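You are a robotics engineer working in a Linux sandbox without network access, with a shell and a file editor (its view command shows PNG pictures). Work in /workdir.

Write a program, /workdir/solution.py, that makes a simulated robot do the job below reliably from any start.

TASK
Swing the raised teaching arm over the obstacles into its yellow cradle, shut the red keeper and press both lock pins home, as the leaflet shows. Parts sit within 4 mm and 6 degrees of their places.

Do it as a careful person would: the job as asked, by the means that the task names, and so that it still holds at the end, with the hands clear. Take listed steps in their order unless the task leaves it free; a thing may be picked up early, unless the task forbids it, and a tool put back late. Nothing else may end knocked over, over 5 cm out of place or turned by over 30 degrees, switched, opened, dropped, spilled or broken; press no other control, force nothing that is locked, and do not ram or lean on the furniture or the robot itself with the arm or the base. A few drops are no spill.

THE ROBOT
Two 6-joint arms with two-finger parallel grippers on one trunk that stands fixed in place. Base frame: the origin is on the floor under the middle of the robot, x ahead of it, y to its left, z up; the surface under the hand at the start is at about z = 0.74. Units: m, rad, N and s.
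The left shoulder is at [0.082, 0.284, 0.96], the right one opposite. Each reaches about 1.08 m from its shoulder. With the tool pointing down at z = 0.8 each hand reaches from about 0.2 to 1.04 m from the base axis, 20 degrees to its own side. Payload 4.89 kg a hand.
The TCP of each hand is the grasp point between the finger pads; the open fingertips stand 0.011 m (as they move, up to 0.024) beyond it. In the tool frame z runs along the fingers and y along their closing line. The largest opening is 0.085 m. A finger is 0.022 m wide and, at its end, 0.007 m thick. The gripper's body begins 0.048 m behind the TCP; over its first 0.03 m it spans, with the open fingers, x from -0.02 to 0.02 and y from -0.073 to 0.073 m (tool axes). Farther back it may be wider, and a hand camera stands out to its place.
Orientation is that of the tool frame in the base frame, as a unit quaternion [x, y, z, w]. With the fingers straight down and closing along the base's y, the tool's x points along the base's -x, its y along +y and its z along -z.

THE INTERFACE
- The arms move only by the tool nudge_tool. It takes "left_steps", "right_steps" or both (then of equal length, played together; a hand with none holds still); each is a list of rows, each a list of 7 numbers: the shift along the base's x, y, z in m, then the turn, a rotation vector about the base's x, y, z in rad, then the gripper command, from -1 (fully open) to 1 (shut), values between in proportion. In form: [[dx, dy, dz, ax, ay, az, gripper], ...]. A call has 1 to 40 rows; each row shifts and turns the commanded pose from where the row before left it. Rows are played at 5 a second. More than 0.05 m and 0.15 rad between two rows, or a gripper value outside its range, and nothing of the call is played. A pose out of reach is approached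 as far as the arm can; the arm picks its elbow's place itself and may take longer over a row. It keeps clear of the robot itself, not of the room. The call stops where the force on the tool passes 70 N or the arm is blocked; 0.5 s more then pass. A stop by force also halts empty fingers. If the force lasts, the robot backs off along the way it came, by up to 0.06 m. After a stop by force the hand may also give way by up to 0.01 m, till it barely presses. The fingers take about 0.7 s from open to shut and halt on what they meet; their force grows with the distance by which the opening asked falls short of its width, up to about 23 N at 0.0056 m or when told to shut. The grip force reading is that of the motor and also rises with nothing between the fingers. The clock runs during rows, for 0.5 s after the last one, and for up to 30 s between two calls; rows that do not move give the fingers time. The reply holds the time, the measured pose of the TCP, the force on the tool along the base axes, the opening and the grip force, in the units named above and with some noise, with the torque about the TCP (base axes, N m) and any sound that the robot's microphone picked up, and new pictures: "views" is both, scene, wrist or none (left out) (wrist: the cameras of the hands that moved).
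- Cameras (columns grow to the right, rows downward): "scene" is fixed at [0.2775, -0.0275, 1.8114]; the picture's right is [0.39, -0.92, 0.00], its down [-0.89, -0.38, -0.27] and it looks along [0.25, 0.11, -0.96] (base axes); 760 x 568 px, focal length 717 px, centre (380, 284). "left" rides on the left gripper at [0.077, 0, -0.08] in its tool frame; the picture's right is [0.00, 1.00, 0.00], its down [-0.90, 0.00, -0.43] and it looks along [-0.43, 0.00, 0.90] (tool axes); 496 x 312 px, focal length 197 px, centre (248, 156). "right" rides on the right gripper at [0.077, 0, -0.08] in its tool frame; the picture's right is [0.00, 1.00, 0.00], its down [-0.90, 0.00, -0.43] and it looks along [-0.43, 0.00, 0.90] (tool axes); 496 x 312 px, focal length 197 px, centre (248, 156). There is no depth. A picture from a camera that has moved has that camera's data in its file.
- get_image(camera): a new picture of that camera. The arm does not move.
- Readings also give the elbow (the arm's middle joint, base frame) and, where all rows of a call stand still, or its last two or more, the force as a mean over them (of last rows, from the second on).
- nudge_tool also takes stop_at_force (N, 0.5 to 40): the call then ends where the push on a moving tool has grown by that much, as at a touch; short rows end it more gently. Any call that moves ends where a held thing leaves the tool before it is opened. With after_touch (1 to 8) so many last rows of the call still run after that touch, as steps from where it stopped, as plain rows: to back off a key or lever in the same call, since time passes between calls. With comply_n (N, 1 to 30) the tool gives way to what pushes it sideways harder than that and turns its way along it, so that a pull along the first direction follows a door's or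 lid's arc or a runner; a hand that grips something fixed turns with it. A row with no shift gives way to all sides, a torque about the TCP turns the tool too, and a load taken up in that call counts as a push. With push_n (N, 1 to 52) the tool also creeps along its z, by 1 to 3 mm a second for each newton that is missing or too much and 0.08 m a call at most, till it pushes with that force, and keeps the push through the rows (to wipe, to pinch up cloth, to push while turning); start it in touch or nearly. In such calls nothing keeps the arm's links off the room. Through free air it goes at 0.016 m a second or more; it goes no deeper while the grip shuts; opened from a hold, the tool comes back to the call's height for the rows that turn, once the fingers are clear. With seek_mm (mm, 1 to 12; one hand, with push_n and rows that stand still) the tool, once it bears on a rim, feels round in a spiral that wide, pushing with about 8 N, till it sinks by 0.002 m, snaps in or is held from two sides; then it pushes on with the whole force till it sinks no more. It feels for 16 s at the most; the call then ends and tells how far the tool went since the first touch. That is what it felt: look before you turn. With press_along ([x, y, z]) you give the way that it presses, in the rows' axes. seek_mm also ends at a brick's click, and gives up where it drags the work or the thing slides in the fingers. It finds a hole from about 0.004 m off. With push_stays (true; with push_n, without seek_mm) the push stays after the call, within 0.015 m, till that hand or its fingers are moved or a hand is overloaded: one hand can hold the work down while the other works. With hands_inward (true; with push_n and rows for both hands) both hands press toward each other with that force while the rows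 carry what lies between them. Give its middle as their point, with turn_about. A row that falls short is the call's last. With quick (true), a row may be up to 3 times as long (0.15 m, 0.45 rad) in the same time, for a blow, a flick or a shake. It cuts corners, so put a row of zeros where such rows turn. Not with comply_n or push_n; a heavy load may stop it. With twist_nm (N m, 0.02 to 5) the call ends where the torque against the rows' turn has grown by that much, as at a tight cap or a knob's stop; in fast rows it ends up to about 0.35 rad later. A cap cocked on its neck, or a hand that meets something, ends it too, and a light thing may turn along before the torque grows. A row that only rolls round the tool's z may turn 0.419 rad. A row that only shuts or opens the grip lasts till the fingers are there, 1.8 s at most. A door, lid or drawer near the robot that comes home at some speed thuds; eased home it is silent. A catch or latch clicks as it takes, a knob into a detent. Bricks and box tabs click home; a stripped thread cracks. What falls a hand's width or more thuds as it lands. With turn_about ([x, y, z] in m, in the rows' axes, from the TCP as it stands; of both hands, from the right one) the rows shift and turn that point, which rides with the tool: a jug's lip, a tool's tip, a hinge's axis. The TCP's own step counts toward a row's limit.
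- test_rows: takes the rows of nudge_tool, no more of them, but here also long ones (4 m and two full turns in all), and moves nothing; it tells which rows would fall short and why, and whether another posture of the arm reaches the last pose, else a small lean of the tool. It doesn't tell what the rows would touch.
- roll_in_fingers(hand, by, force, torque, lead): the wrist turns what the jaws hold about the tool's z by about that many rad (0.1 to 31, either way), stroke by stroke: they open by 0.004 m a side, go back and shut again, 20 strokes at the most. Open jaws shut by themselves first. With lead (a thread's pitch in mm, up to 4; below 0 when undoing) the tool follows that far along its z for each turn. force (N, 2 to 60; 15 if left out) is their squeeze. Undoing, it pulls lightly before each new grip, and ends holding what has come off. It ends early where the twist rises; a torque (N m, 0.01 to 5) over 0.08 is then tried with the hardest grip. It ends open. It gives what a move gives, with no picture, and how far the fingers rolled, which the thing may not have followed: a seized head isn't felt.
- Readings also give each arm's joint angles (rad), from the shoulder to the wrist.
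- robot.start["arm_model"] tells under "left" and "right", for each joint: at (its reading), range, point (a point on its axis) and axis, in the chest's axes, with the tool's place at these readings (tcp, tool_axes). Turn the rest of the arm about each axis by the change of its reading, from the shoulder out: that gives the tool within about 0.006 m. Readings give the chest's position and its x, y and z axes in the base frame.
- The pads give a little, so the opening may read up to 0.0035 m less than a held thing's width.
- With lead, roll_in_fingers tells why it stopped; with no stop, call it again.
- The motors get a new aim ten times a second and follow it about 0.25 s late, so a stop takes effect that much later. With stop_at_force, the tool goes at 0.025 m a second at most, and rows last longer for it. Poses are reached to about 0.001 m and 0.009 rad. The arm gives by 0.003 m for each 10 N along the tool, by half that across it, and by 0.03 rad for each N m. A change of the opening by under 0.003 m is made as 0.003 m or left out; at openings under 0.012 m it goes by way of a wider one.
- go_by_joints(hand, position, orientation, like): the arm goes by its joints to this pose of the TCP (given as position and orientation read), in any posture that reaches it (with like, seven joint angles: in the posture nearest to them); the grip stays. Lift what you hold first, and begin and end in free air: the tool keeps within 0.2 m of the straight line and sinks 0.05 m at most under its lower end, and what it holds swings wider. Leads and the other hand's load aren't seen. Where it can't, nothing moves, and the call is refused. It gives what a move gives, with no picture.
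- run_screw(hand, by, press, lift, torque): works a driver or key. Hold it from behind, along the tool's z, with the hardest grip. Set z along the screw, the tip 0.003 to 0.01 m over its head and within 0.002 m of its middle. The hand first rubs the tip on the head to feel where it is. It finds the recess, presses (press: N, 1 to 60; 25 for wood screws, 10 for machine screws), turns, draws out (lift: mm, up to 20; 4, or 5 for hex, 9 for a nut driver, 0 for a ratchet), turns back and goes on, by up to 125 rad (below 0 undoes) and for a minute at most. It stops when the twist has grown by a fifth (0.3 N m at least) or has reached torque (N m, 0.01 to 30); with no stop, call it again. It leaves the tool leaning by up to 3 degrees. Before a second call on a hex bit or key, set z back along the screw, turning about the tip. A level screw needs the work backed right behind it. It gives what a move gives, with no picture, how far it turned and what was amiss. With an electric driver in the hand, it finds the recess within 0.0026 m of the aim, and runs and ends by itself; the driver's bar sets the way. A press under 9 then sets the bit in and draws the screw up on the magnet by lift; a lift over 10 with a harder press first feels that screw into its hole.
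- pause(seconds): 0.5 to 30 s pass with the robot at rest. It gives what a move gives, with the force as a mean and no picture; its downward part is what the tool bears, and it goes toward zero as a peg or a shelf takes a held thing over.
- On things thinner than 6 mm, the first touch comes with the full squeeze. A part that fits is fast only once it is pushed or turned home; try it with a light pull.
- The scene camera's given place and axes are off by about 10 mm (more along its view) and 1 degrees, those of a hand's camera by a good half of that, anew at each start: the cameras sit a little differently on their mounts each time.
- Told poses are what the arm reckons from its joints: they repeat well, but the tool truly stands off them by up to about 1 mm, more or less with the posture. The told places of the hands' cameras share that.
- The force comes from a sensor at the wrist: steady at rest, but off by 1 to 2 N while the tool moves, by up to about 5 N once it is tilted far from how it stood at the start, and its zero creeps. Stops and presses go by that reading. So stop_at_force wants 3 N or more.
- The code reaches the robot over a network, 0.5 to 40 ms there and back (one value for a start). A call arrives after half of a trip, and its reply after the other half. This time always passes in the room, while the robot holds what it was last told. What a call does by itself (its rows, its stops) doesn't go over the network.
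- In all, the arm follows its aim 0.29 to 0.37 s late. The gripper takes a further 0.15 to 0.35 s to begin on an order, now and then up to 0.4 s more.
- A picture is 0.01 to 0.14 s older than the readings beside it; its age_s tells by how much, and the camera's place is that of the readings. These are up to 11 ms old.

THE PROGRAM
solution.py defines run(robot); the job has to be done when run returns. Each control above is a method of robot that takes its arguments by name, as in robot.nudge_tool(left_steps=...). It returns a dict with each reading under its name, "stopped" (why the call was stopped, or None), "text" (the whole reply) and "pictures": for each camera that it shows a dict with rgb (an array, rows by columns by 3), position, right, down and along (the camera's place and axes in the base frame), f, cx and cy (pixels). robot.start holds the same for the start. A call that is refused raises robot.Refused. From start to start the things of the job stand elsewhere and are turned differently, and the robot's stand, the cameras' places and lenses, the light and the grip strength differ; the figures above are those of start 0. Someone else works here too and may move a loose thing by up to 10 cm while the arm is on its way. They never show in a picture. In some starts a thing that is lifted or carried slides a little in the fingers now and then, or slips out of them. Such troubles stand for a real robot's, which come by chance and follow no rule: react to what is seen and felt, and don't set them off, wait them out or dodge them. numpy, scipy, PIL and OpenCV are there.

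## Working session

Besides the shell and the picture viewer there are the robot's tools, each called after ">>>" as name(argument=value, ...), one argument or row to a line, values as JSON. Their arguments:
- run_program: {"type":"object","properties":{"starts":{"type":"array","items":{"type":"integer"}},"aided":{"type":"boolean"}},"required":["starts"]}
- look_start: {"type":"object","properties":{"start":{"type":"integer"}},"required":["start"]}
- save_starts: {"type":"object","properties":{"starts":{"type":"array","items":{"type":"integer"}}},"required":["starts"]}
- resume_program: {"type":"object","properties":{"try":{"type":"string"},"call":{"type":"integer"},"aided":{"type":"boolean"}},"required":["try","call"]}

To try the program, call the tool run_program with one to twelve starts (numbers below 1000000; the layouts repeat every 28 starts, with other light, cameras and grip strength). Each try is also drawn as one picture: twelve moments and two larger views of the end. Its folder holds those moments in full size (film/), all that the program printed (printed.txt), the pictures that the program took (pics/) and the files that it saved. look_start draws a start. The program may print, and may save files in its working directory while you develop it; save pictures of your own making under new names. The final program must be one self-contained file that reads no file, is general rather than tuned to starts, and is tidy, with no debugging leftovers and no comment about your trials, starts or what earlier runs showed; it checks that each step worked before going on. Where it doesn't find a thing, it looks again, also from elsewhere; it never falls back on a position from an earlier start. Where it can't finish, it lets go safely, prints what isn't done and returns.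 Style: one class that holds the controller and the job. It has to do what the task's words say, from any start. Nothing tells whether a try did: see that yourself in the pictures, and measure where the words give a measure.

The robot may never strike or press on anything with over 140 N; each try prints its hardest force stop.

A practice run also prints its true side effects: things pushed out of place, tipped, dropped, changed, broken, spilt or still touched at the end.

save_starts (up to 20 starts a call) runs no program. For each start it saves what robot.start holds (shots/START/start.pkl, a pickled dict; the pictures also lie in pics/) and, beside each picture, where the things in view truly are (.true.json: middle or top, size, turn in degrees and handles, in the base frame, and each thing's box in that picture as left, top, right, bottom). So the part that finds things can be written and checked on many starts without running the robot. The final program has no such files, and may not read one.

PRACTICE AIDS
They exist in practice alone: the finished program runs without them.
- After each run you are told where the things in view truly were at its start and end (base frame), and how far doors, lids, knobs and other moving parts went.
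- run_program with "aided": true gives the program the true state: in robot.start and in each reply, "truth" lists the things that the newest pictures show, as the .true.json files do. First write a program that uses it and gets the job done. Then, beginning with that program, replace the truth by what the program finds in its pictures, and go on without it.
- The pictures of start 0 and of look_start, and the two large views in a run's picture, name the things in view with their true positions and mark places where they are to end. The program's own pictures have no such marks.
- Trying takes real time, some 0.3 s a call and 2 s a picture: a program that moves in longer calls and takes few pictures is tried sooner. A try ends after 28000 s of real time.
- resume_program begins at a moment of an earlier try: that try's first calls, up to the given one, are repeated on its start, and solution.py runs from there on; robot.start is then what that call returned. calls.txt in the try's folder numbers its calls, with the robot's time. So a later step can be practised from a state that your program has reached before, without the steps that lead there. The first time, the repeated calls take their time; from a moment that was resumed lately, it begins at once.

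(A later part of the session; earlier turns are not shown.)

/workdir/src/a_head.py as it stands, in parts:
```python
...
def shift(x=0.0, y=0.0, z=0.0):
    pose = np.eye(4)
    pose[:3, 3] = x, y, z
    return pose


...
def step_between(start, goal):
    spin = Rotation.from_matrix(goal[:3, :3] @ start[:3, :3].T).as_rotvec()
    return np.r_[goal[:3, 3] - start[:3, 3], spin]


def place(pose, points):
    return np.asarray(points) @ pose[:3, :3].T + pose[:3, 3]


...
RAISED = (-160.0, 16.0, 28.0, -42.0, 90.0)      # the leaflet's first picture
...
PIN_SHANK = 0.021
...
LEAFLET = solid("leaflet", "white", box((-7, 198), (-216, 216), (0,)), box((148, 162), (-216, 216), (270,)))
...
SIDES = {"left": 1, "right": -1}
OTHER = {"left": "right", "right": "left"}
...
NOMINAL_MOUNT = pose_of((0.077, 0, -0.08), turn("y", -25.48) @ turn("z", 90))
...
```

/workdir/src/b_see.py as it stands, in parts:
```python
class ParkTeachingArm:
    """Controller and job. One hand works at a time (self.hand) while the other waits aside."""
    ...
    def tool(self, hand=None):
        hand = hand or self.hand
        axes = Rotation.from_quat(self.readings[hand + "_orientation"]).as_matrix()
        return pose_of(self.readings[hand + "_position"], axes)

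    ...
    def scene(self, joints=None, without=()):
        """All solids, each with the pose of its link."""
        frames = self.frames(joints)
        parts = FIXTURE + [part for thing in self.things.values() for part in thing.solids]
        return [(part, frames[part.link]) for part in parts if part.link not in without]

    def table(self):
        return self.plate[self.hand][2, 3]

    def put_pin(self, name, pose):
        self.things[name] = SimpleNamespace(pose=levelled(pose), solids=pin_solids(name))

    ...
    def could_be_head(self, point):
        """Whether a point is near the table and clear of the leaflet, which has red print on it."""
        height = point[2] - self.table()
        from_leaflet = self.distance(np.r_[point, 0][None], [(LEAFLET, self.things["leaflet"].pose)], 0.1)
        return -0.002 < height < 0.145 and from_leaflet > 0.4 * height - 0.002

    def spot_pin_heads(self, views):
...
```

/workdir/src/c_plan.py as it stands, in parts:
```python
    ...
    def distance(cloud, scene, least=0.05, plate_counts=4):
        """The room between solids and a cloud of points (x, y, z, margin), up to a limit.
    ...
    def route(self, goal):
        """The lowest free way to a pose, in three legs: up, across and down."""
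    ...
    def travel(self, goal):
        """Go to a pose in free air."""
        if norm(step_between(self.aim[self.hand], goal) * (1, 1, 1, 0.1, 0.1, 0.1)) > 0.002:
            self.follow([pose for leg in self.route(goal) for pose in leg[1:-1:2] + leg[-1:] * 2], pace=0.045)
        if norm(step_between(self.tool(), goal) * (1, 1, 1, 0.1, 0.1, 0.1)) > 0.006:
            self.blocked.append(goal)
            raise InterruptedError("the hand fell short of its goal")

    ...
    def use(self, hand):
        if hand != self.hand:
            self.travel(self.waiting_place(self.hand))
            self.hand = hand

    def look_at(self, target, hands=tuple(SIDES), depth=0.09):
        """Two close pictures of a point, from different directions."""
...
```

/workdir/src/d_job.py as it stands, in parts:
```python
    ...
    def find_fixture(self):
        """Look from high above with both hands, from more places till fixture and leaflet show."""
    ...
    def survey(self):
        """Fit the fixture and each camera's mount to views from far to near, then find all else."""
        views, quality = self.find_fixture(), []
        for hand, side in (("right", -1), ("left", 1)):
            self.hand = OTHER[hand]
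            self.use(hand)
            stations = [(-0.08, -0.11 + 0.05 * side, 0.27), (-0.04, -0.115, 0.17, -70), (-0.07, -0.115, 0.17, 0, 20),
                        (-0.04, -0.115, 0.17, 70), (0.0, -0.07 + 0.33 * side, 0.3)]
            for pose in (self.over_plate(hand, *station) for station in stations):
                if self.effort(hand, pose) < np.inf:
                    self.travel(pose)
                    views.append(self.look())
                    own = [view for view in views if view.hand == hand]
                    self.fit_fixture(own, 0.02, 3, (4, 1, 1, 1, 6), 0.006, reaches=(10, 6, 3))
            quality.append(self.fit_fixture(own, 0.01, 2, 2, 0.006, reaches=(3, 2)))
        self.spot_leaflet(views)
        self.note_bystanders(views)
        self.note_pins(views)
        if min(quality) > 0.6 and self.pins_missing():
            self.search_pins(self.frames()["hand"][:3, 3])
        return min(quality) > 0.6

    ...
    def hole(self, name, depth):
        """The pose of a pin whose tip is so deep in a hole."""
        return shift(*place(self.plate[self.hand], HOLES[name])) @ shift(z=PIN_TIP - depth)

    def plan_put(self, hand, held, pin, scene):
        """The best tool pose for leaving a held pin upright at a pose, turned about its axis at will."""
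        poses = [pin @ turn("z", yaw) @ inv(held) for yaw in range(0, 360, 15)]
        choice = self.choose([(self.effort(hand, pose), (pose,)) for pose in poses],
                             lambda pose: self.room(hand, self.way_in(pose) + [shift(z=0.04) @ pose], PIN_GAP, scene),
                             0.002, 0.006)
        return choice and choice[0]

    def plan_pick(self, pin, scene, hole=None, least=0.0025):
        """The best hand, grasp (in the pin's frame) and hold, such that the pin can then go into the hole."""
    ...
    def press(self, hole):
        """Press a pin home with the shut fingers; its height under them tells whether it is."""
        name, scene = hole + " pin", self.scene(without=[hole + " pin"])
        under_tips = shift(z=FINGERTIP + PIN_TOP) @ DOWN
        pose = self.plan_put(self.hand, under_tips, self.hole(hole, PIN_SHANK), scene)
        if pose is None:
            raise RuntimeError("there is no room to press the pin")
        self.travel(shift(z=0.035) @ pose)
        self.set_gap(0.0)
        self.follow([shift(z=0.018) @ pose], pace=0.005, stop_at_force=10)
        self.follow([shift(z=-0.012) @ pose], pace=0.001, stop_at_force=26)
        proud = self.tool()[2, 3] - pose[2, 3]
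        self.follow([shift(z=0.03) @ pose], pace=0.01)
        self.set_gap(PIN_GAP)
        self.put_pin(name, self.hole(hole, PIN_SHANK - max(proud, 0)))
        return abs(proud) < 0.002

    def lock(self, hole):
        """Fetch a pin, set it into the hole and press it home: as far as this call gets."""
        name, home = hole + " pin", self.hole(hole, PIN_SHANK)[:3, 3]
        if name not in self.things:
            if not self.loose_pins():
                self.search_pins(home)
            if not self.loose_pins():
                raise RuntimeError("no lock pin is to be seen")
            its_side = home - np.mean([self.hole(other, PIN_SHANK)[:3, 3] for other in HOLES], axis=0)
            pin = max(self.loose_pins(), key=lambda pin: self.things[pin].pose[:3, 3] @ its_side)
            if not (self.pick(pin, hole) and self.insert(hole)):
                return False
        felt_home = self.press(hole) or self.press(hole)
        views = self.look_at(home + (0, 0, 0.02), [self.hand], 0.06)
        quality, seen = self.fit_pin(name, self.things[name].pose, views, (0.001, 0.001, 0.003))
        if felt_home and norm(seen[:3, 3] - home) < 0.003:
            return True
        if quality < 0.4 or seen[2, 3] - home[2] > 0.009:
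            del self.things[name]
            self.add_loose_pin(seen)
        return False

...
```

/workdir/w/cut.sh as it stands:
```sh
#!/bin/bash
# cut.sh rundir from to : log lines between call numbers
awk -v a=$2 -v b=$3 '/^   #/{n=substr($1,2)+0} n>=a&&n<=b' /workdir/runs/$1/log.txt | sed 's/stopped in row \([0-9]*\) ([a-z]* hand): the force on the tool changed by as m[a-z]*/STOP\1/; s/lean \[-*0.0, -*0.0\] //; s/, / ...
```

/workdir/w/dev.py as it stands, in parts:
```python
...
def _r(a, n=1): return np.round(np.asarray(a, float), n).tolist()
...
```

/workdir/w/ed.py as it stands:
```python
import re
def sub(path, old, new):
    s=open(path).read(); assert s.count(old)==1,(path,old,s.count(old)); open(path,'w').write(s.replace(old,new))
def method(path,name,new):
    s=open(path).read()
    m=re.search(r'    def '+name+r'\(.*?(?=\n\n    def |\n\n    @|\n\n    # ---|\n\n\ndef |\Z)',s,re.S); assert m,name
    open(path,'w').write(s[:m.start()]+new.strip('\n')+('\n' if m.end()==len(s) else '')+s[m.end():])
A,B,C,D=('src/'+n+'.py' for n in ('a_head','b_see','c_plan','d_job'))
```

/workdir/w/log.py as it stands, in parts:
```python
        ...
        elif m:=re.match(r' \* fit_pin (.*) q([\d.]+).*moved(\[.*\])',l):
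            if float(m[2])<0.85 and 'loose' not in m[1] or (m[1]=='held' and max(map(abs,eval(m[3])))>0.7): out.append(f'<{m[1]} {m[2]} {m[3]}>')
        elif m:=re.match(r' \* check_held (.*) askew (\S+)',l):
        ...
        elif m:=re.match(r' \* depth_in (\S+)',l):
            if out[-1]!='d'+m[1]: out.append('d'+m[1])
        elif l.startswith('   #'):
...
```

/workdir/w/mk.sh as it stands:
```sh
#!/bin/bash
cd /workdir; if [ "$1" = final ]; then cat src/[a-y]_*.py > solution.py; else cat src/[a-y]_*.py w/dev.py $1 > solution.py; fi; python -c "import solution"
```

```bash
cd /workdir && w/cut.sh 016_start52 255 322 190 | grep -v "shank_shows\|^#" | head -40; w/cut.sh 016_start54 172 212 150
```

```text
* fit_pin turntable pin q0.88 [-55.1,-1.1,46.7] axis[0,0,1] moved[0.9,-1,-1.3]
>> lock keeper
>> pick loose pin 1 keeper
* plan_pick ('right',[0,0,0,-45]) (0.1s)
>> inspect loose pin 1
* spot_pin_heads [] true [([58.8,362.5,22.5],0),([-55.2,-0.5,36.5],0)]
>> search_pins
* spot_pin_heads [] true [([58.8,362.5,22.5],0),([-55.2,-0.5,36.5],0)]
* spot_pin_heads [] true [([58.8,362.5,22.5],0),([-55.2,-0.5,36.5],0)]
* spot_pin_heads [] true [([58.8,362.5,22.5],0),([-55.2,-0.5,36.5],0)]
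* spot_pin_heads [] true [([58.8,362.5,22.5],0),([-55.2,-0.5,36.5],0)]
* spot_pin_heads [] true [([58.8,362.5,22.5],0),([-55.2,-0.5,36.5],0)]
* spot_pin_heads [] true [([58.8,362.5,22.5],0),([-55.2,-0.5,36.5],0)]
* spot_pin_heads [] true [([58.8,362.5,22.5],0),([-55.2,-0.5,36.5],0)]
* spot_pin_heads [] true [([58.8,362.5,22.5],0),([-55.2,-0.5,36.5],0)]
* spot_pin_heads [] true [([58.8,362.5,22.5],0),([-55.2,-0.5,36.5],0)]
* spot_pin_heads [] true [([58.8,362.5,22.5],0),([-55.2,-0.5,36.5],0)]
* spot_pin_heads [] true [([58.8,362.5,22.5],0),([-55.2,-0.5,36.5],0)]
* spot_pin_heads [] true [([58.8,362.5,22.5],0),([-55.2,-0.5,36.5],0)]
* spot_pin_heads [] true [([58.8,362.5,22.5],0),([-55.2,-0.5,36.5],0)]
* spot_pin_heads [] true [([58.8,362.5,22.5],0),([-55.2,-0.5,36.5],0)]
* spot_pin_heads [] true [([58.8,362.5,22.5],0),([-55.2,-0.5,36.5],0)]
* spot_pin_heads [[57.7,362,35.9]] true [([59,362.7,22.9],0),([-55,-0.3,36.9],0)]
>> lock keeper
>> pick loose pin 0 keeper
* plan_pick ('left',[-0.07,0.25,0,15]) (0.1s)
>> inspect loose pin 0
* spot_pin_heads [[57.8,362.9,35.5]] true [([59,362.7,22.9],0),([-55,-0.3,36.9],0)]
* fit_pin loose pin 0 q0.96 [57.9,363.1,33.4] axis[0,0,1] moved[0.1,0.2,-2]
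* identify_pin True mid[57.9,363.1,22.9] axis[0,0,1] true [([59,362.7,22.9],0),([-55,-0.3,36.9],0)]
* plan_pick ('left',[-0.07,0.25,0,15]) (0.1s)
* fit_pin loose pin 0 q1.00 [57.8,362.6,33.4] axis[0,0,1] moved[-0.2,-0.5,0]
#172 291s r [-55.9,-0.3,69.2] yaw -0.0 F [-0.3,0,0] gap 30.4 ([-0,-0,26],0)
#173 292s r [-55.9,-1.4,101.7] yaw -0.0 F [-0.5,0,-0.7] gap 30.4 ([0,1,59],0)
>> press turntable
#174 294s r [-56.4,0.5,119.9] yaw -0.0 F [-0.2,-0.1,0.4] gap 30.4
#175 296s r [-56.3,0.6,119.9] yaw -0.0 F [0.1,0,0.4] gap 0.0
#176 298s r [-55.3,0.4,103.4] yaw -0.0 F [0.1,-0.1,0.3] gap 0.0 ([0,-0,61],0)
#177 304s r [-55.4,0.1,82.7] yaw 0.0 F [-5.8,-4.8,24.2] gap 0.0 ([1,-0,47],0) heard: snap
#178 306s r [-56.5,-0.1,104.4] yaw -0.0 F [-0.2,-0.4,-0.7] gap 0.0 ([-1,0,68],0)
#179 308s r [-56.5,-0.1,104.4] yaw -0.0 F [-0.3,-0.4,-0.9] gap 30.0 ([-1,0,68],0)
>> press turntable
#180 310s r [-56.5,0.1,119.9] yaw -0.0 F [0,0,0.3] gap 30.0
#181 312s r [-56.5,0.1,119.9] yaw -0.0 F [0.1,-0.1,0.3] gap 0.0
#182 313s r [-55.8,-0.4,103.1] yaw 0.0 F [-0.1,0.1,0] gap 0.0 ([-0,0,67],0)
#183 320s r [-55.2,0.5,82.9] yaw 0.0 F [-5.6,-4.3,24.9] gap 0.0 ([1,-1,47],0)
#184 321s r [-56.2,-0.5,103.9] yaw -0.0 F [0.2,-0.2,-0.6] gap 0.0 ([-0,0,68],0)
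#185 323s r [-56.2,-0.5,104] yaw -0.0 F [0.4,-0.3,-0.3] gap 30.0 ([-0,0,68],0)
#186 325s r [-31.4,64.9,127.7] yaw -0.0 F [0.1,-0.3,-0.2] gap 30.0
#189 330s r [-59.1,-65.1,133.1] lean [-0,-25] yaw 0.0 F [-1.2,-1.9,-0.3] gap 30.0
* fit_pin turntable pin q0.96 [-55.9,-0.2,46.9] axis[0,0,1] moved[0.1,-0.2,-1.1]
>> lock turntable
>> press turntable
#192 334s r [-55.7,0.5,119.8] yaw 0.0 F [0,-0.2,0.3] gap 30.0
#193 335s r [-55.7,0.5,119.8] yaw 0.0 F [0,0,0.4] gap 0.0
#194 337s r [-56.2,-0.1,102.9] yaw -0.0 F [0.3,-0.1,0.2] gap 0.0 ([-0,-0,67],0)
#195 344s r [-55.9,0.2,82.9] yaw -0.0 F [-5,-4.2,22.6] gap 0.0 ([-0,-0,47],0)
#196 345s r [-56.1,-1,104.9] yaw 0.0 F [0.1,-0.2,-0.2] gap 0.0 ([-1,1,69],0)
#197 347s r [-56.1,-1,104.9] yaw 0.0 F [0,-0.2,-0.3] gap 30.0 ([-1,1,69],0)
>> press turntable
#198 349s r [-56.2,0.5,120.2] yaw 0.0 F [0.5,-0.1,0.1] gap 30.0
#199 351s r [-56.1,0.5,120.2] yaw 0.0 F [0.1,0.1,0.4] gap 0.0
#200 352s r [-55.9,0.3,102.9] yaw 0.0 F [-0.1,-0.3,0] gap 0.0 ([0,-0,67],0)
#201 359s r [-55.1,0.3,82.9] yaw -0.0 F [-4.3,-3.9,22.4] gap 0.0 ([1,-1,47],0)
#202 360s r [-57.1,-0.7,104.6] yaw 0.0 F [-0.4,0.3,-0.7] gap 0.0 ([-1,0,69],0)
#203 362s r [-57.2,-0.6,104.8] yaw 0.0 F [-0.1,-0.3,-0.2] gap 30.0 ([-1,0,69],0)
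#204 364s r [-30.2,65.4,128.2] yaw 0.0 F [0.5,-0.2,0.1] gap 30.0
#207 369s r [-58.5,-65.3,132.7] lean [0,-25] yaw -0.0 F [-0.9,-1.9,-0.4] gap 30.0
* fit_bystander holder True [19.8,299] (0.1s)
* fit_bystander other holder False [18.8,-415.9]
* fit_pin turntable pin q0.96 [-55.7,-0.1,46.9] axis[0,0,1] moved[0.3,-0.1,-1.1]
>> lock turntable
>> press turntable
#210 373s r [-55.9,0.5,119.9] yaw -0.0 F [-0.1,0,0.5] gap 30.0
#211 375s r [-55.9,0.5,119.9] yaw -0.0 F [0.1,0,0.6] gap 0.0
#212 376s r [-56.2,0.4,103.3] yaw -0.0 F [0.6,0,0.3] gap 0.0 ([-1,-1,67],0)
```

```bash
cd /workdir && grep -m1 -H "spot_pin_heads" runs/016*/log.txt | cut -c1-250; grep -h "heard: snap" runs/01[1-6]*/log.txt | awk '{print $6}' | tr -d ']' | sort -n | tr '\n' ' '; grep -A8 "q0.57" runs/016_start52/log.txt | head -3 | cut -c1-200;  grep -B3 "q0.57" runs/016_start52/log.txt | head -3 | cut -c1-200
```

```text
runs/016_start32/log.txt: * spot_pin_heads [[-99.1, -347.4, 28.8], [92.4, 303.9, 35.0], [144.9, -183.3, 73.5]] true [([93.3, 304.7, 23.3], 0), ([-98.7, -347.3, 23.3], 0)] (0.0s)
runs/016_start36/log.txt: * spot_pin_heads [[-73.8, -326.2, 33.3], [89.2, 396.2, 32.7], [85.1, -249.0, 81.9]] true [([88.7, 395.8, 22.4], 0), ([-73.3, -326.2, 22.4], 0)] (0.0s)
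runs/016_start42/log.txt: * spot_pin_heads [[-16.8, -350.0, 33.8], [25.6, 203.3, 30.0]] true [([24.3, 203.9, 22.7], 0), ([-16.7, -350.1, 22.7], 0)] (0.0s)
runs/016_start43/log.txt: * spot_pin_heads [[-103.0, -256.1, 30.2], [-67.2, 303.2, 34.0]] true [([-67.5, 302.3, 23.0], 0), ([-103.5, -255.7, 23.0], 0)] (0.0s)
runs/016_start48/log.txt: * spot_pin_heads [[-35.6, -373.5, 33.6], [-19.6, 109.4, 34.9]] true [([-18.1, 110.9, 22.2], 0), ([-36.1, -373.1, 22.2], 0)] (0.0s)
runs/016_start49/log.txt: * spot_pin_heads [[79.8, 179.0, 33.5], [-64.2, -529.0, 29.4]] true [([79.2, 178.7, 23.1], 0), ([-62.8, -525.3, 23.1], 0)] (0.0s)
runs/016_start51/log.txt: * spot_pin_heads [[-72.4, -470.4, 27.4], [128.5, 115.9, 33.1], [192.1, -118.2, 72.5]] true [([128.1, 115.5, 22.7], 0), ([-72.9, -467.5, 22.7], 0)] (0.0s)
runs/016_start52/log.txt: * spot_pin_heads [[-139.5, -303.1, 33.8], [-256.0, -873.9, 33.5], [57.2, 363.6, 33.5], [-251.0, -903.5, 33.5]] true [([58.1, 363.0, 22.6], 0), ([-138.9, -302.0, 22.6], 0)] (0.0s)
runs/016_start54/log.txt: * spot_pin_heads [[-53.5, 136.7, 35.7], [-81.2, -315.7, 34.0]] true [([-52.9, 138.5, 23.0], 0), ([-80.9, -315.5, 23.0], 0)] (0.0s)
runs/016_start55/log.txt: * spot_pin_heads [[86.2, 169.1, 32.9], [83.7, -322.8, 31.2]] true [([86.5, 168.0, 22.6], 0), ([82.5, -322.0, 22.6], 0)] (0.0s)
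82.7 82.9 83.1 83.3 83.3 83.3 83.3 83.4 83.4 83.4 83.4 83.4 83.5 83.6 83.6 83.7 83.8 83.8 83.8 83.8 83.9 83.9 83.9 84.0 84.1 84.1 84.2 139.3 139.4 139.4 139.5 139.5 139.5 139.6 139.6 139.6 139.6 139.7 139.8 139.8 139.9 139.9 139.9 139.9 139.9 140.0 140.1 140.4  * fit_fixture q0.57 ('hand', 'hand') P[769.3, 109.6, 740.7] yaw0.02 j[0.42, 16.06, 26.96, -2.19, 90.55] (0.0s)
>> lower
>> drive 3 1.2
   #81 144s r [49.7, -237.6, 308.3] lean [22.0, -12.0] yaw 60.0 F [0.0, -1.8, 0.3] gap 50.4  [0.4, 16.2, 26.6, -1.0, 90.0]
   view 15 # 83
 * fit_fixture q0.74  P[769.3, 109.6, 740.7] yaw0.02 j[0.42, 16.06, 26.96, -2.19, 90.55] (0.2s)
```

```bash
cd /workdir && cat > w/e1.py <<'EOF'
exec(open('w/ed.py').read())
sub(D,'''        pose = self.plan_put(self.hand, under_tips, self.hole(hole, PIN_SHANK), scene)
        if pose is None:
            raise RuntimeError("there is no room to press the pin")
''','''        for hand in (self.hand, OTHER[self.hand]):
            self.use(hand)
            pose = self.plan_put(hand, under_tips, self.hole(hole, PIN_SHANK), scene)
            if pose is not None:
                break
        else:
            raise RuntimeError("there is no room to press the pin")
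''')
sub(D,'return abs(proud) < 0.002','return -0.004 < proud < 0.0015')
sub(D,'self.look_at(home + (0, 0, 0.02), [self.hand], 0.06)','self.look_at(home + (0, 0, 0.02), depth=0.06)')
sub(B,'''        """Whether a point is near the table and clear of the leaflet, which has red print on it."""
        height = point[2] - self.table()
        from_leaflet = self.distance(np.r_[point, 0][None], [(LEAFLET, self.things["leaflet"].pose)], 0.1)
        return -0.002 < height < 0.145 and from_leaflet > 0.4 * height - 0.002
''','''        """Whether a point is low over the table and clear of the leaflet, which has red print on it."""
        x, y, height = place(inv(self.plate[self.hand]), point)
        from_leaflet = self.distance(np.r_[point, 0][None], [(LEAFLET, self.things["leaflet"].pose)], 0.1)
        return abs(x) < 0.42 and abs(y) < 0.68 and -0.002 < height < 0.145 and from_leaflet > 0.4 * height - 0.002
''')
EOF
python w/e1.py; w/mk.sh; sed -i "s/if out\[-1\]!='d'+m\[1\]:/if out[-1]!='d'+m[1] and float(m[1])>-5.5:/; s/float(m\[2\])<0.85/float(m[2])<0.7/" w/log.py
```

```text
(no output)
```

>>> run_program(
  starts=[52,40,41,44,45,46,47,53,29,39],
  aided=true,
)

```text
start 52: the program ran to its end; ended at 431 s after 250 calls; force stops 0; side effects: none; picture: runs/017_start52/film.png
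truly, at the start (base frame, m): lock pin middle [0.828, 0.473, 0.763], turned 134.0 degrees; lock pin middle [0.631, -0.192, 0.763], turned -100.0 degrees; teaching arm hand middle [0.689, 0.332, 0.909], turned to -42.0 degrees (shut 0.0, open -42.0); teaching arm forearm middle [0.726, 0.23, 0.906], turned to 28.0 degrees (shut 0.0, open 28.0); green cylinder middle [0.6, 0.0, 0.775], turned -90.0 degrees; keeper bar middle [0.806, -0.12, 0.832], turned to 90.0 degrees (shut 0.0, open 90.0); teaching arm upper link middle [0.757, 0.145, 0.869], turned to 16.0 degrees (shut 0.0, open 16.0); wooden pillar middle [0.6, 0.24, 0.782], turned -110.0 degrees; marker cone middle [0.59, 0.12, 0.792], turned -78.0 degrees; pin holder middle [0.79, -0.31, 0.753], turned -90.0 degrees; pin holder middle [0.79, 0.41, 0.753], turned -90.0 degrees; teaching arm turntable middle [0.774, 0.111, 0.786], turned to -160.0 degrees (shut 0.0, open -160.0)
truly, at the end (base frame, m): lock pin middle [0.714, 0.11, 0.777], turned 104.0 degrees; lock pin middle [0.748, -0.118, 0.833], turned -100.0 degrees
truly, parts that move: teaching arm hand turns from 0 (shut) to -42 (open) degrees: -42 at the start, -42.5 to 2.1 on the way, 1.7 at the end; teaching arm forearm turns from 0 (shut) to 28 (open) degrees: 28 at the start, -1.1 to 28 on the way, -1 at the end; keeper bar turns from 0 (shut) to 90 (open) degrees: 90 at the start, -0 to 90 on the way, 0.3 at the end; teaching arm upper link turns from 0 (shut) to 16 (open) degrees: 16 at the start, 0.1 to 16.4 on the way, 0.1 at the end; teaching arm turntable turns from 0 (shut) to -160 (open) degrees: -160 at the start, -160 to 0.3 on the way, -0.2 at the end

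start 40: the program ran to its end; ended at 455 s after 265 calls; force stops 0; side effects: none; picture: runs/017_start40/film.png
truly, at the start (base frame, m): lock pin middle [0.685, 0.176, 0.763], turned -162.0 degrees; lock pin middle [0.608, -0.288, 0.763], turned -170.0 degrees; teaching arm forearm middle [0.626, 0.23, 0.906], turned to 28.0 degrees (shut 0.0, open 28.0); teaching arm upper link middle [0.657, 0.145, 0.869], turned to 16.0 degrees (shut 0.0, open 16.0); teaching arm hand middle [0.589, 0.332, 0.909], turned to -42.0 degrees (shut 0.0, open -42.0); pin holder middle [0.69, -0.31, 0.753], turned -90.0 degrees; wooden pillar middle [0.5, 0.24, 0.782], turned -110.0 degrees; teaching arm turntable middle [0.674, 0.111, 0.786], turned to -160.0 degrees (shut 0.0, open -160.0); marker cone middle [0.49, 0.12, 0.792], turned -78.0 degrees; keeper bar middle [0.706, -0.12, 0.832], turned to 90.0 degrees (shut 0.0, open 90.0); green cylinder middle [0.5, 0.0, 0.775], turned -90.0 degrees; masking tape middle [0.95, -0.39, 0.752], turned -83.0 degrees; leaflet middle [0.873, 0.113, 0.873], turned -75.0 degrees; pin holder middle [0.69, 0.41, 0.753], turned -90.0 degrees
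truly, at the end (base frame, m): lock pin middle [0.614, 0.11, 0.777], turned 170.0 degrees; lock pin middle [0.648, -0.118, 0.833], turned -156.0 degrees; wooden pillar middle [0.5, 0.24, 0.782], turned -110.0 degrees
truly, parts that move: teaching arm forearm turns from 0 (shut) to 28 (open) degrees: 28 at the start, -1 to 28.3 on the way, -0.9 at the end; teaching arm upper link turns from 0 (shut) to 16 (open) degrees: 16 at the start, 0.3 to 16.2 on the way, 0.3 at the end; teaching arm hand turns from 0 (shut) to -42 (open) degrees: -42 at the start, -42.8 to 0.7 on the way, 0.7 at the end; teaching arm turntable turns from 0 (shut) to -160 (open) degrees: -160 at the start, -160.2 to 0.3 on the way, 0.2 at the end; keeper bar turns from 0 (shut) to 90 (open) degrees: 90 at the start, -0 to 90.7 on the way, 0 at the end

start 41: the program ran to its end; ended at 440 s after 245 calls; force stops 0; side effects: none; picture: runs/017_start41/film.png
truly, at the start (base frame, m): lock pin middle [0.689, 0.471, 0.763], turned -54.0 degrees; lock pin middle [0.705, -0.113, 0.763], turned 145.0 degrees; teaching arm hand middle [0.589, 0.282, 0.909], turned to -42.0 degrees (shut 0.0, open -42.0); teaching arm forearm middle [0.626, 0.18, 0.906], turned to 28.0 degrees (shut 0.0, open 28.0); wooden pillar middle [0.5, 0.19, 0.782], turned -110.0 degrees; teaching arm upper link middle [0.657, 0.095, 0.869], turned to 16.0 degrees (shut 0.0, open 16.0); keeper bar middle [0.706, -0.17, 0.832], turned to 90.0 degrees (shut 0.0, open 90.0); pin holder middle [0.69, 0.36, 0.753], turned -90.0 degrees; green cylinder middle [0.5, -0.05, 0.775], turned -90.0 degrees; marker cone middle [0.49, 0.07, 0.792], turned -78.0 degrees; teaching arm turntable middle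 [0.674, 0.061, 0.786], turned to -160.0 degrees (shut 0.0, open -160.0)
truly, at the end (base frame, m): lock pin middle [0.614, 0.06, 0.777], turned -84.0 degrees; lock pin middle [0.648, -0.168, 0.833], turned 174.0 degrees; wooden pillar middle [0.5, 0.19, 0.782], turned -110.0 degrees
truly, parts that move: teaching arm hand turns from 0 (shut) to -42 (open) degrees: -42 at the start, -42.5 to 0.9 on the way, 0.9 at the end; teaching arm forearm turns from 0 (shut) to 28 (open) degrees: 28 at the start, -1.4 to 28.9 on the way, -1.3 at the end; teaching arm upper link turns from 0 (shut) to 16 (open) degrees: 16 at the start, 0.5 to 16.3 on the way, 0.5 at the end; keeper bar turns from 0 (shut) to 90 (open) degrees: 90 at the start, -0 to 90.5 on the way, 0.1 at the end; teaching arm turntable turns from 0 (shut) to -160 (open) degrees: -160 at the start, -160 to 0.4 on the way, 0.2 at the end

start 44: the program ran to its end; ended at 478 s after 273 calls; force stops 0; side effects: none; picture: runs/017_start44/film.png
truly, at the start (base frame, m): lock pin middle [0.801, 0.232, 0.763], turned 68.0 degrees; lock pin middle [0.791, -0.185, 0.763], turned 78.0 degrees; teaching arm forearm middle [0.726, 0.281, 0.906], turned to 28.0 degrees (shut 0.0, open 28.0); teaching arm hand middle [0.689, 0.382, 0.909], turned to -42.0 degrees (shut 0.0, open -42.0); teaching arm upper link middle [0.757, 0.195, 0.869], turned to 16.0 degrees (shut 0.0, open 16.0); wooden pillar middle [0.6, 0.29, 0.782], turned -110.0 degrees; marker cone middle [0.59, 0.17, 0.792], turned -78.0 degrees; teaching arm turntable middle [0.774, 0.162, 0.786], turned to -160.0 degrees (shut 0.0, open -160.0); pin holder middle [0.79, -0.26, 0.753], turned -90.0 degrees; green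 cylinder middle [0.6, 0.05, 0.775], turned -90.0 degrees; keeper bar middle [0.806, -0.07, 0.832], turned to 90.0 degrees (shut 0.0, open 90.0); pin holder middle [0.79, 0.46, 0.753], turned -90.0 degrees; leaflet middle [1.048, 0.187, 0.873], turned -97.0 degrees
truly, at the end (base frame, m): lock pin middle [0.714, 0.16, 0.777], turned 129.0 degrees; lock pin middle [0.748, -0.068, 0.833], turned 138.0 degrees
truly, parts that move: teaching arm forearm turns from 0 (shut) to 28 (open) degrees: 28 at the start, -0.9 to 28.8 on the way, -0.1 at the end; teaching arm hand turns from 0 (shut) to -42 (open) degrees: -42 at the start, -42.5 to 1.3 on the way, 1 at the end; teaching arm upper link turns from 0 (shut) to 16 (open) degrees: 16 at the start, -0.3 to 16.2 on the way, -0.3 at the end; teaching arm turntable turns from 0 (shut) to -160 (open) degrees: -160 at the start, -160 to 0.2 on the way, -0.2 at the end; keeper bar turns from 0 (shut) to 90 (open) degrees: 90 at the start, -0 to 90.3 on the way, 0 at the end

start 45: the program ran to its end; ended at 465 s after 254 calls; force stops 0; side effects: none; picture: runs/017_start45/film.png
truly, at the start (base frame, m): lock pin middle [0.625, 0.063, 0.759], turned 168.0 degrees; lock pin middle [0.531, -0.116, 0.763], turned -85.0 degrees; teaching arm forearm middle [0.526, 0.13, 0.906], turned to 28.0 degrees (shut 0.0, open 28.0); teaching arm hand middle [0.489, 0.232, 0.909], turned to -42.0 degrees (shut 0.0, open -42.0); teaching arm upper link middle [0.557, 0.045, 0.869], turned to 16.0 degrees (shut 0.0, open 16.0); keeper bar middle [0.606, -0.22, 0.832], turned to 90.0 degrees (shut 0.0, open 90.0); teaching arm turntable middle [0.574, 0.011, 0.786], turned to -160.0 degrees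 (shut 0.0, open -160.0); wooden pillar middle [0.4, 0.14, 0.782], turned -110.0 degrees; pin holder middle [0.59, 0.31, 0.753], turned -90.0 degrees; green cylinder middle [0.4, -0.1, 0.775], turned -90.0 degrees; marker cone middle [0.39, 0.02, 0.792], turned -78.0 degrees; leaflet middle [0.776, -0.157, 0.873], turned -97.0 degrees; pin holder middle [0.59, -0.41, 0.753], turned -90.0 degrees
truly, at the end (base frame, m): lock pin middle [0.514, 0.01, 0.777], turned 113.0 degrees; lock pin middle [0.548, -0.218, 0.833], turned 140.0 degrees; pin holder middle [0.59, -0.41, 0.753], turned -90.0 degrees
truly, parts that move: teaching arm forearm turns from 0 (shut) to 28 (open) degrees: 28 at the start, -1.1 to 29.3 on the way, -1 at the end; teaching arm hand turns from 0 (shut) to -42 (open) degrees: -42 at the start, -42.5 to 1.6 on the way, 1.3 at the end; teaching arm upper link turns from 0 (shut) to 16 (open) degrees: 16 at the start, 0.2 to 16.2 on the way, 0.2 at the end; keeper bar turns from 0 (shut) to 90 (open) degrees: 90 at the start, -0 to 90 on the way, 0 at the end; teaching arm turntable turns from 0 (shut) to -160 (open) degrees: -160 at the start, -160.2 to 0.2 on the way, 0.1 at the end

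start 46: the program ran to its end; ended at 432 s after 246 calls; force stops 0; side effects: none; picture: runs/017_start46/film.png
truly, at the start (base frame, m): lock pin middle [0.563, 0.275, 0.763], turned 133.0 degrees; lock pin middle [0.612, -0.316, 0.763], turned -60.0 degrees; teaching arm hand middle [0.439, 0.132, 0.909], turned to -42.0 degrees (shut 0.0, open -42.0); teaching arm forearm middle [0.476, 0.03, 0.906], turned to 28.0 degrees (shut 0.0, open 28.0); keeper bar middle [0.556, -0.32, 0.832], turned to 90.0 degrees (shut 0.0, open 90.0); teaching arm upper link middle [0.507, -0.055, 0.869], turned to 16.0 degrees (shut 0.0, open 16.0); pin holder middle [0.54, 0.21, 0.753], turned -90.0 degrees; wooden pillar middle [0.35, 0.04, 0.782], turned -110.0 degrees; teaching arm turntable middle [0.524, -0.089, 0.786], turned to -160.0 degrees (shut 0.0, open -160.0); green cylinder middle [0.35, -0.2, 0.775], turned -90.0 degrees; leaflet middle [0.805, -0.156, 0.873], turned -95.0 degrees; pin holder middle [0.54, -0.51, 0.753], turned -90.0 degrees; marker cone middle [0.34, -0.08, 0.792], turned -78.0 degrees; notebook middle [0.8, 0.29, 0.746], turned -97.0 degrees
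truly, at the end (base frame, m): lock pin middle [0.464, -0.09, 0.777], turned 118.0 degrees; lock pin middle [0.498, -0.319, 0.833], turned -75.0 degrees; pin holder middle [0.54, 0.21, 0.753], turned -90.0 degrees; pin holder middle [0.54, -0.51, 0.753], turned -90.0 degrees; wooden pillar middle [0.35, 0.04, 0.782], turned -110.0 degrees
truly, parts that move: teaching arm hand turns from 0 (shut) to -42 (open) degrees: -42 at the start, -42.5 to 2.6 on the way, 1.8 at the end; teaching arm forearm turns from 0 (shut) to 28 (open) degrees: 28 at the start, -1.5 to 29.7 on the way, -1.2 at the end; keeper bar turns from 0 (shut) to 90 (open) degrees: 90 at the start, -0 to 90 on the way, -0 at the end; teaching arm upper link turns from 0 (shut) to 16 (open) degrees: 16 at the start, 0.3 to 16.3 on the way, 0.3 at the end; teaching arm turntable turns from 0 (shut) to -160 (open) degrees: -160 at the start, -160 to 0.1 on the way, -0.1 at the end

start 47: the program ran to its end; ended at 369 s after 228 calls; force stops 0; side effects: none; picture: runs/017_start47/film.png
truly, at the start (base frame, m): lock pin middle [0.569, 0.14, 0.763], turned -69.0 degrees; lock pin middle [0.743, -0.103, 0.763], turned -44.0 degrees; teaching arm hand middle [0.589, 0.232, 0.909], turned to -42.0 degrees (shut 0.0, open -42.0); teaching arm forearm middle [0.626, 0.13, 0.906], turned to 28.0 degrees (shut 0.0, open 28.0); keeper bar middle [0.706, -0.22, 0.832], turned to 90.0 degrees (shut 0.0, open 90.0); teaching arm upper link middle [0.657, 0.045, 0.869], turned to 16.0 degrees (shut 0.0, open 16.0); wooden pillar middle [0.5, 0.14, 0.782], turned -110.0 degrees; marker cone middle [0.49, 0.02, 0.792], turned -78.0 degrees; green cylinder middle [0.5, -0.1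, 0.775], turned -90.0 degrees; teaching arm turntable middle [0.674, 0.011, 0.786], turned to -160.0 degrees (shut 0.0, open -160.0); pin holder middle [0.69, 0.31, 0.753], turned -90.0 degrees; pin holder middle [0.69, -0.41, 0.753], turned -90.0 degrees; leaflet middle [0.893, -0.162, 0.873], turned -93.0 degrees
truly, at the end (base frame, m): lock pin middle [0.614, 0.01, 0.777], turned -69.0 degrees; lock pin middle [0.648, -0.218, 0.833], turned -89.0 degrees
truly, parts that move: teaching arm hand turns from 0 (shut) to -42 (open) degrees: -42 at the start, -42.5 to 1.2 on the way, 0.7 at the end; teaching arm forearm turns from 0 (shut) to 28 (open) degrees: 28 at the start, -0.2 to 28.6 on the way, 0.2 at the end; keeper bar turns from 0 (shut) to 90 (open) degrees: 90 at the start, -0 to 90 on the way, 0.2 at the end; teaching arm upper link turns from 0 (shut) to 16 (open) degrees: 16 at the start, -0.4 to 16.5 on the way, -0.4 at the end; teaching arm turntable turns from 0 (shut) to -160 (open) degrees: -160 at the start, -160 to 0.1 on the way, -0.2 at the end

start 53: the program ran to its end; ended at 378 s after 223 calls; force stops 0; side effects: none; picture: runs/017_start53/film.png
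truly, at the start (base frame, m): lock pin middle [0.547, 0.383, 0.763], turned 54.0 degrees; lock pin middle [0.651, -0.179, 0.763], turned -18.0 degrees; teaching arm hand middle [0.489, 0.182, 0.909], turned to -42.0 degrees (shut 0.0, open -42.0); teaching arm forearm middle [0.526, 0.08, 0.906], turned to 28.0 degrees (shut 0.0, open 28.0); keeper bar middle [0.606, -0.27, 0.832], turned to 90.0 degrees (shut 0.0, open 90.0); teaching arm upper link middle [0.557, -0.005, 0.869], turned to 16.0 degrees (shut 0.0, open 16.0); pin holder middle [0.59, 0.26, 0.753], turned -90.0 degrees; wooden pillar middle [0.4, 0.09, 0.782], turned -110.0 degrees; green cylinder middle [0.4, -0.15, 0.775], turned -90.0 degrees; teaching arm turntable middle [0.574, -0.039, 0.786], turned to -160.0 degrees (shut 0.0, open -160.0); pin holder middle [0.59, -0.46, 0.753], turned -90.0 degrees; marker cone middle [0.39, -0.03, 0.792], turned -78.0 degrees; leaflet middle [0.836, 0.005, 0.873], turned -94.0 degrees
truly, at the end (base frame, m): lock pin middle [0.514, -0.04, 0.777], turned 9.0 degrees; lock pin middle [0.548, -0.269, 0.833], turned -93.0 degrees; pin holder middle [0.59, 0.26, 0.753], turned -90.0 degrees; pin holder middle [0.59, -0.46, 0.753], turned -90.0 degrees; wooden pillar middle [0.4, 0.09, 0.782], turned -110.0 degrees
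truly, parts that move: teaching arm hand turns from 0 (shut) to -42 (open) degrees: -42 at the start, -42.5 to 0.9 on the way, 0.9 at the end; teaching arm forearm turns from 0 (shut) to 28 (open) degrees: 28 at the start, -1.8 to 28.3 on the way, -1.3 at the end; keeper bar turns from 0 (shut) to 90 (open) degrees: 90 at the start, -0 to 90.7 on the way, -0 at the end; teaching arm upper link turns from 0 (shut) to 16 (open) degrees: 16 at the start, 0.5 to 16.3 on the way, 0.5 at the end; teaching arm turntable turns from 0 (shut) to -160 (open) degrees: -160 at the start, -160 to 0.2 on the way, 0.1 at the end

start 29: the program ran to its end; ended at 396 s after 225 calls; force stops 0; side effects: none; picture: runs/017_start29/film.png
truly, at the start (base frame, m): lock pin middle [0.766, 0.374, 0.763], turned 18.0 degrees; lock pin middle [0.867, -0.03, 0.763], turned 76.0 degrees; teaching arm hand middle [0.689, 0.232, 0.909], turned to -42.0 degrees (shut 0.0, open -42.0); green cylinder middle [0.6, -0.1, 0.775], turned -90.0 degrees; teaching arm upper link middle [0.757, 0.045, 0.869], turned to 16.0 degrees (shut 0.0, open 16.0); keeper bar middle [0.806, -0.22, 0.832], turned to 90.0 degrees (shut 0.0, open 90.0); marker cone middle [0.59, 0.02, 0.792], turned -78.0 degrees; teaching arm forearm middle [0.726, 0.13, 0.906], turned to 28.0 degrees (shut 0.0, open 28.0); wooden pillar middle [0.6, 0.14, 0.782], turned -110.0 degrees; teaching arm turntable middle [0.774, 0.011, 0.786], turned to -160.0 degrees (shut 0.0, open -160.0); pin holder middle [0.79, 0.31, 0.753], turned -90.0 degrees
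truly, at the end (base frame, m): lock pin middle [0.714, 0.01, 0.777], turned 3.0 degrees; lock pin middle [0.748, -0.219, 0.833], turned -14.0 degrees
truly, parts that move: teaching arm hand turns from 0 (shut) to -42 (open) degrees: -42 at the start, -42.5 to 0.7 on the way, 0.1 at the end; teaching arm upper link turns from 0 (shut) to 16 (open) degrees: 16 at the start, 0 to 16.2 on the way, -0 at the end; keeper bar turns from 0 (shut) to 90 (open) degrees: 90 at the start, -0 to 90.2 on the way, -0 at the end; teaching arm forearm turns from 0 (shut) to 28 (open) degrees: 28 at the start, -0.3 to 28 on the way, -0.2 at the end; teaching arm turntable turns from 0 (shut) to -160 (open) degrees: -160 at the start, -160 to 0.5 on the way, 0.2 at the end

start 39: the program ran to its end; ended at 385 s after 222 calls; force stops 0; side effects: none; picture: runs/017_start39/film.png
truly, at the start (base frame, m): lock pin middle [0.619, 0.165, 0.763], turned 22.0 degrees; lock pin middle [0.818, 0.02, 0.763], turned 139.0 degrees; teaching arm hand middle [0.639, 0.282, 0.909], turned to -42.0 degrees (shut 0.0, open -42.0); teaching arm forearm middle [0.676, 0.18, 0.906], turned to 28.0 degrees (shut 0.0, open 28.0); green cylinder middle [0.55, -0.05, 0.775], turned -90.0 degrees; keeper bar middle [0.756, -0.17, 0.832], turned to 90.0 degrees (shut 0.0, open 90.0); teaching arm upper link middle [0.707, 0.095, 0.869], turned to 16.0 degrees (shut 0.0, open 16.0); wooden pillar middle [0.55, 0.19, 0.782], turned -110.0 degrees; marker cone middle [0.54, 0.07, 0.792], turned -78.0 degrees; pin holder middle [0.74, 0.36, 0.753], turned -90.0 degrees; pin holder middle [0.74, -0.36, 0.753], turned -90.0 degrees; teaching arm turntable middle [0.724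, 0.061, 0.786], turned to -160.0 degrees (shut 0.0, open -160.0)
truly, at the end (base frame, m): lock pin middle [0.664, 0.06, 0.777], turned 23.0 degrees; lock pin middle [0.698, -0.169, 0.833], turned 80.0 degrees
truly, parts that move: teaching arm hand turns from 0 (shut) to -42 (open) degrees: -42 at the start, -42.5 to 1.2 on the way, 0.9 at the end; teaching arm forearm turns from 0 (shut) to 28 (open) degrees: 28 at the start, -1.3 to 28.1 on the way, -1 at the end; keeper bar turns from 0 (shut) to 90 (open) degrees: 90 at the start, -0 to 90.5 on the way, -0 at the end; teaching arm upper link turns from 0 (shut) to 16 (open) degrees: 16 at the start, 0.3 to 16.8 on the way, 0.3 at the end; teaching arm turntable turns from 0 (shut) to -160 (open) degrees: -160 at the start, -160 to 0.4 on the way, 0.2 at the end
```

```bash
cd /workdir; python w/log.py 017 | cut -c1-400; python - <<'EOF'
import re,glob
import numpy as np
# highest forces per phase
for ph in ('drive 0','drive 1','drive 2','drive 3','drive 4','pick','insert','press','put_aside','sweep'):
    m=[]
    for f in glob.glob('runs/01[5-7]*/log.txt'):
        cur=''
        for l in open(f):
            if l.startswith('>>') and not l.startswith('>> inspect'): cur=l[3:]
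            elif l.startswith('   #') and cur.startswith(ph):
                F=eval(re.search(r'F (\[.*?\])',l)[1]); m.append((round(float(np.linalg.norm(F)),1),f[5:-8],l.split()[0]))
    print(ph,sorted(m)[-2:])
EOF
```

```text
017_start29 survey D0 D3 D2 D1 D4 pick insert d5.4 d14.2 press !snap#178 pick insert <held -0.1,16.8,-15> d7.5 d15.0 press !snap#216 |DONE |calls 225 pics 34 cpu 12
017_start39 survey D0 D3 D2 D1 D4 pick insert d7.4 d14.9 press !snap#177 pick insert d5.6 d14.0 press !snap#213 |DONE |calls 222 pics 34 cpu 12
017_start40 survey D0 pick put_aside D0 D3 D2 D1 D4 pick insert d7.1 d14.3 press !snap#218 pick insert d7.5 d15.1 press !snap#256 |DONE |calls 265 pics 39 cpu 17
017_start41 survey pick put_aside D0 D3 D2 D1 D4 pick insert d5.0 d14.4 press !snap#198 pick insert d7.2 d14.7 press !snap#236 |DONE |calls 245 pics 37 cpu 14
017_start44 survey pick put_aside D0 D3 D3 D2 D1 D4 pick insert d5.8 d13.8 press !snap#226 pick insert d6.6 d14.5 press !snap#264 |DONE |calls 273 pics 41 cpu 16
017_start45 survey pick D0 D3 D2 D1 D4 pick insert put_aside pick insert <held -5.9,19.6,-60> d6.3 d15.4 press !snap#209 pick insert <held 0.6,15.9,45> d6.2 d14.9 press !snap#245 |DONE |calls 254 pics 41 cpu 28
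017_start46 survey D0 D3 D3 D2 D1 D4 pick insert d8.1 d14.5 press !snap#199 pick insert <held 0.8,15.1,15> d5.1 d14.3 press !snap#237 |DONE |calls 246 pics 36 cpu 13
017_start47 survey D0 D3 D2 D1 D4 pick insert d6.9 d14.8 press !snap#183 pick insert <held 0.2,15.7,15> d6.7 d14.8 press !snap#219 |DONE |calls 228 pics 36 cpu 14
017_start52 survey D0 D3 q0.56 D3 D2 D1 D4 pick insert d5.2 d15.1 press !snap#203 pick insert d5.1 d14.8 press !snap#241 |DONE |calls 250 pics 36 cpu 13
017_start53 survey D0 D3 D2 D1 D4 pick insert d4.3 d14.4 press !snap#178 pick insert d7.9 d14.4 press !snap#214 |DONE |calls 223 pics 34 cpu 12
drive 0 [(6.5, '017_start46', '#47'), (7.5, '017_start40', '#94')]
drive 1 [(10.4, '016_start49', '#117'), (10.6, '017_start53', '#116')]
drive 2 [(10.0, '017_start41', '#114'), (10.5, '017_start46', '#114')]
drive 3 [(10.0, '017_start39', '#74'), (11.3, '017_start39', '#73')]
drive 4 [(7.5, '016_start42', '#137'), (7.5, '016_start42', '#139')]
pick [(5.5, '015_start34', '#255'), (6.1, '015_start34', '#256')]
insert [(13.7, '015_start10', '#396'), (15.1, '015_start10', '#263')]
press [(25.9, '016_start54', '#183'), (27.2, '016_start49', '#214')]
put_aside [(3.1, '017_start40', '#80'), (3.7, '015_start34', '#370')]
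sweep [(1.6, '015_start5', '#324'), (1.7, '015_start5', '#323')]
```

View /workdir/runs/017_start40/film.png

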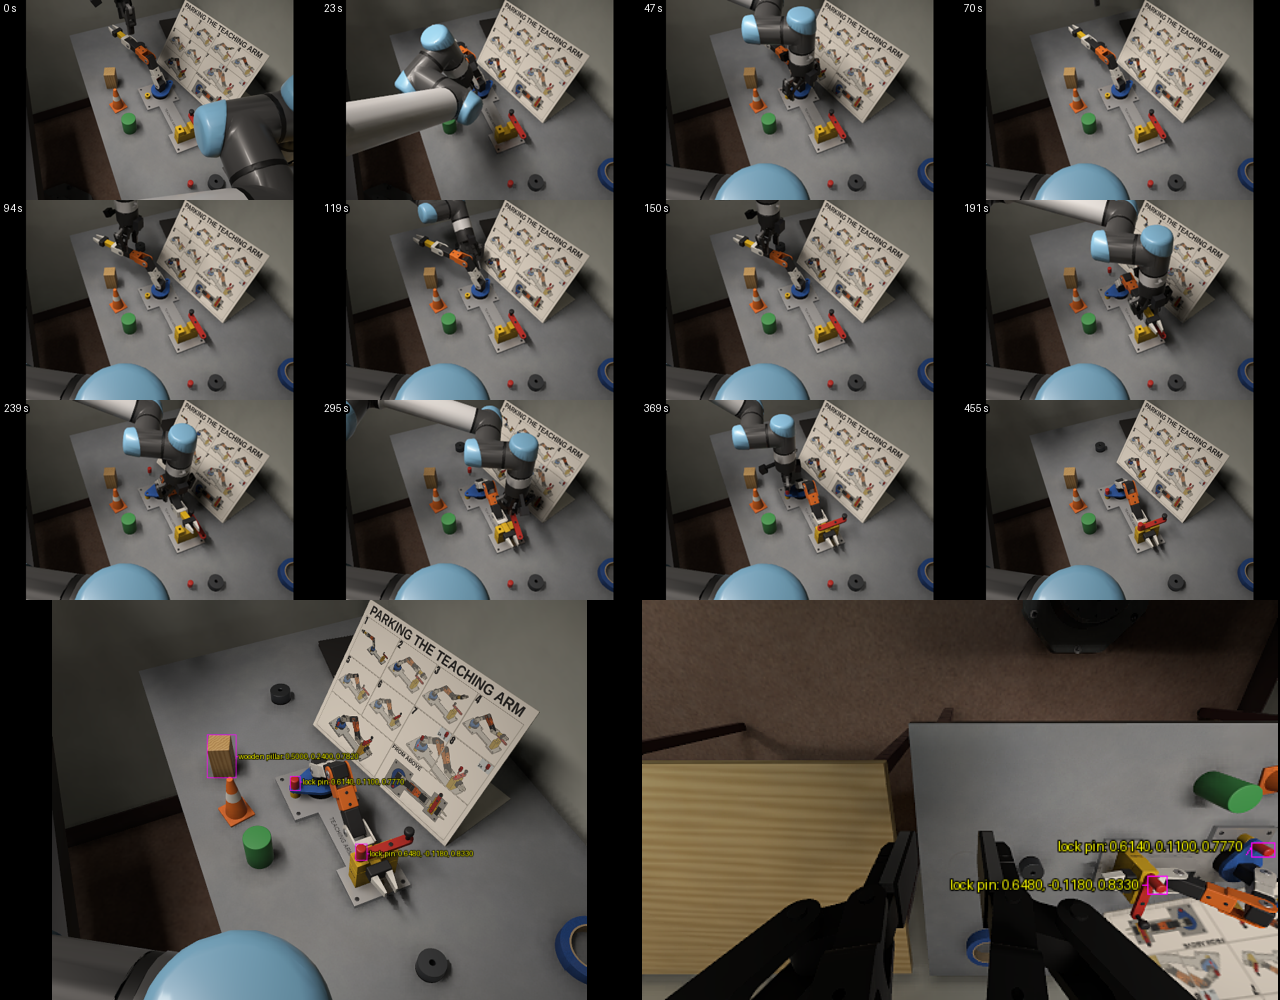

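```bash
cd /workdir && cat > w/e1.py <<'EOF'
exec(open('w/ed.py').read())
sub(C,'''        """Go to a pose in free air."""
        if norm(step_between(self.aim[self.hand], goal) * (1, 1, 1, 0.1, 0.1, 0.1)) > 0.002:
            self.follow([pose for leg in self.route(goal) for pose in leg[1:-1:2] + leg[-1:] * 2], pace=0.045)
''','''        """Go to a pose in free air, more gently with a pin in the hand."""
        if norm(step_between(self.aim[self.hand], goal) * (1, 1, 1, 0.1, 0.1, 0.1)) > 0.002:
            poses = [pose for leg in self.route(goal) for pose in leg[1:-1:2] + leg[-1:] * 2]
            self.follow(poses, pace=0.045 if self.held is None else 0.022)
''')
sub(D,'''        views, quality = self.find_fixture(), []
''','''        self.joints, self.mount = np.array(RAISED), dict.fromkeys(SIDES, NOMINAL_MOUNT)
        views, quality = self.find_fixture(), []
''')
EOF
python w/e1.py; cat > w/x_fault.py <<'EOF'

# test harness: wrong beliefs about where a pin is, and moves that are reported as stopped
def _rng(s):
    if not hasattr(s, 'rng'): s.rng = np.random.default_rng(int(s.robot.start['pictures']['left']['rgb'].sum()) % 100000); s.faults = {}
    return s.rng
_inspect = ParkTeachingArm.inspect
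def inspect(s, name, hands):
    r = _rng(s); k = s.faults[name] = s.faults.get(name, 0) + 1
    def jog(lo, hi):
        for _ in range(50):
            a = r.uniform(0, 6.3); d = r.uniform(lo, hi) * np.array([np.cos(a), np.sin(a)]); p = shift(*d) @ s.things[name].pose
            if s.plan_pick(p, s.scene(without=[name])): print('TESTJOG', _r(d * 1000)); s.put_pin(name, p); return
    if k == 1: jog(0.03, 0.1)
    ok = _inspect(s, name, hands)
    if ok and s.faults.get('after', 0) < 3:
        s.faults['after'] = s.faults.get('after', 0) + 1; jog(*[(0.03, 0.1), (0.012, 0.03), (0.005, 0.012)][s.faults['after'] - 1])
    return ok
ParkTeachingArm.inspect = inspect
_follow = ParkTeachingArm.follow
def follow(s, poses, *a, **k):
    o = _follow(s, poses, *a, **k)
    if _rng(s).random() < 0.022:
        s.aim[s.hand] = s.tool(); s.blocked.append(poses[-1]); raise InterruptedError(f"TESTSTOP{s.robot.n}")
    return o
ParkTeachingArm.follow = follow
EOF
w/mk.sh w/x_fault.py
```

```text
(no output)
```

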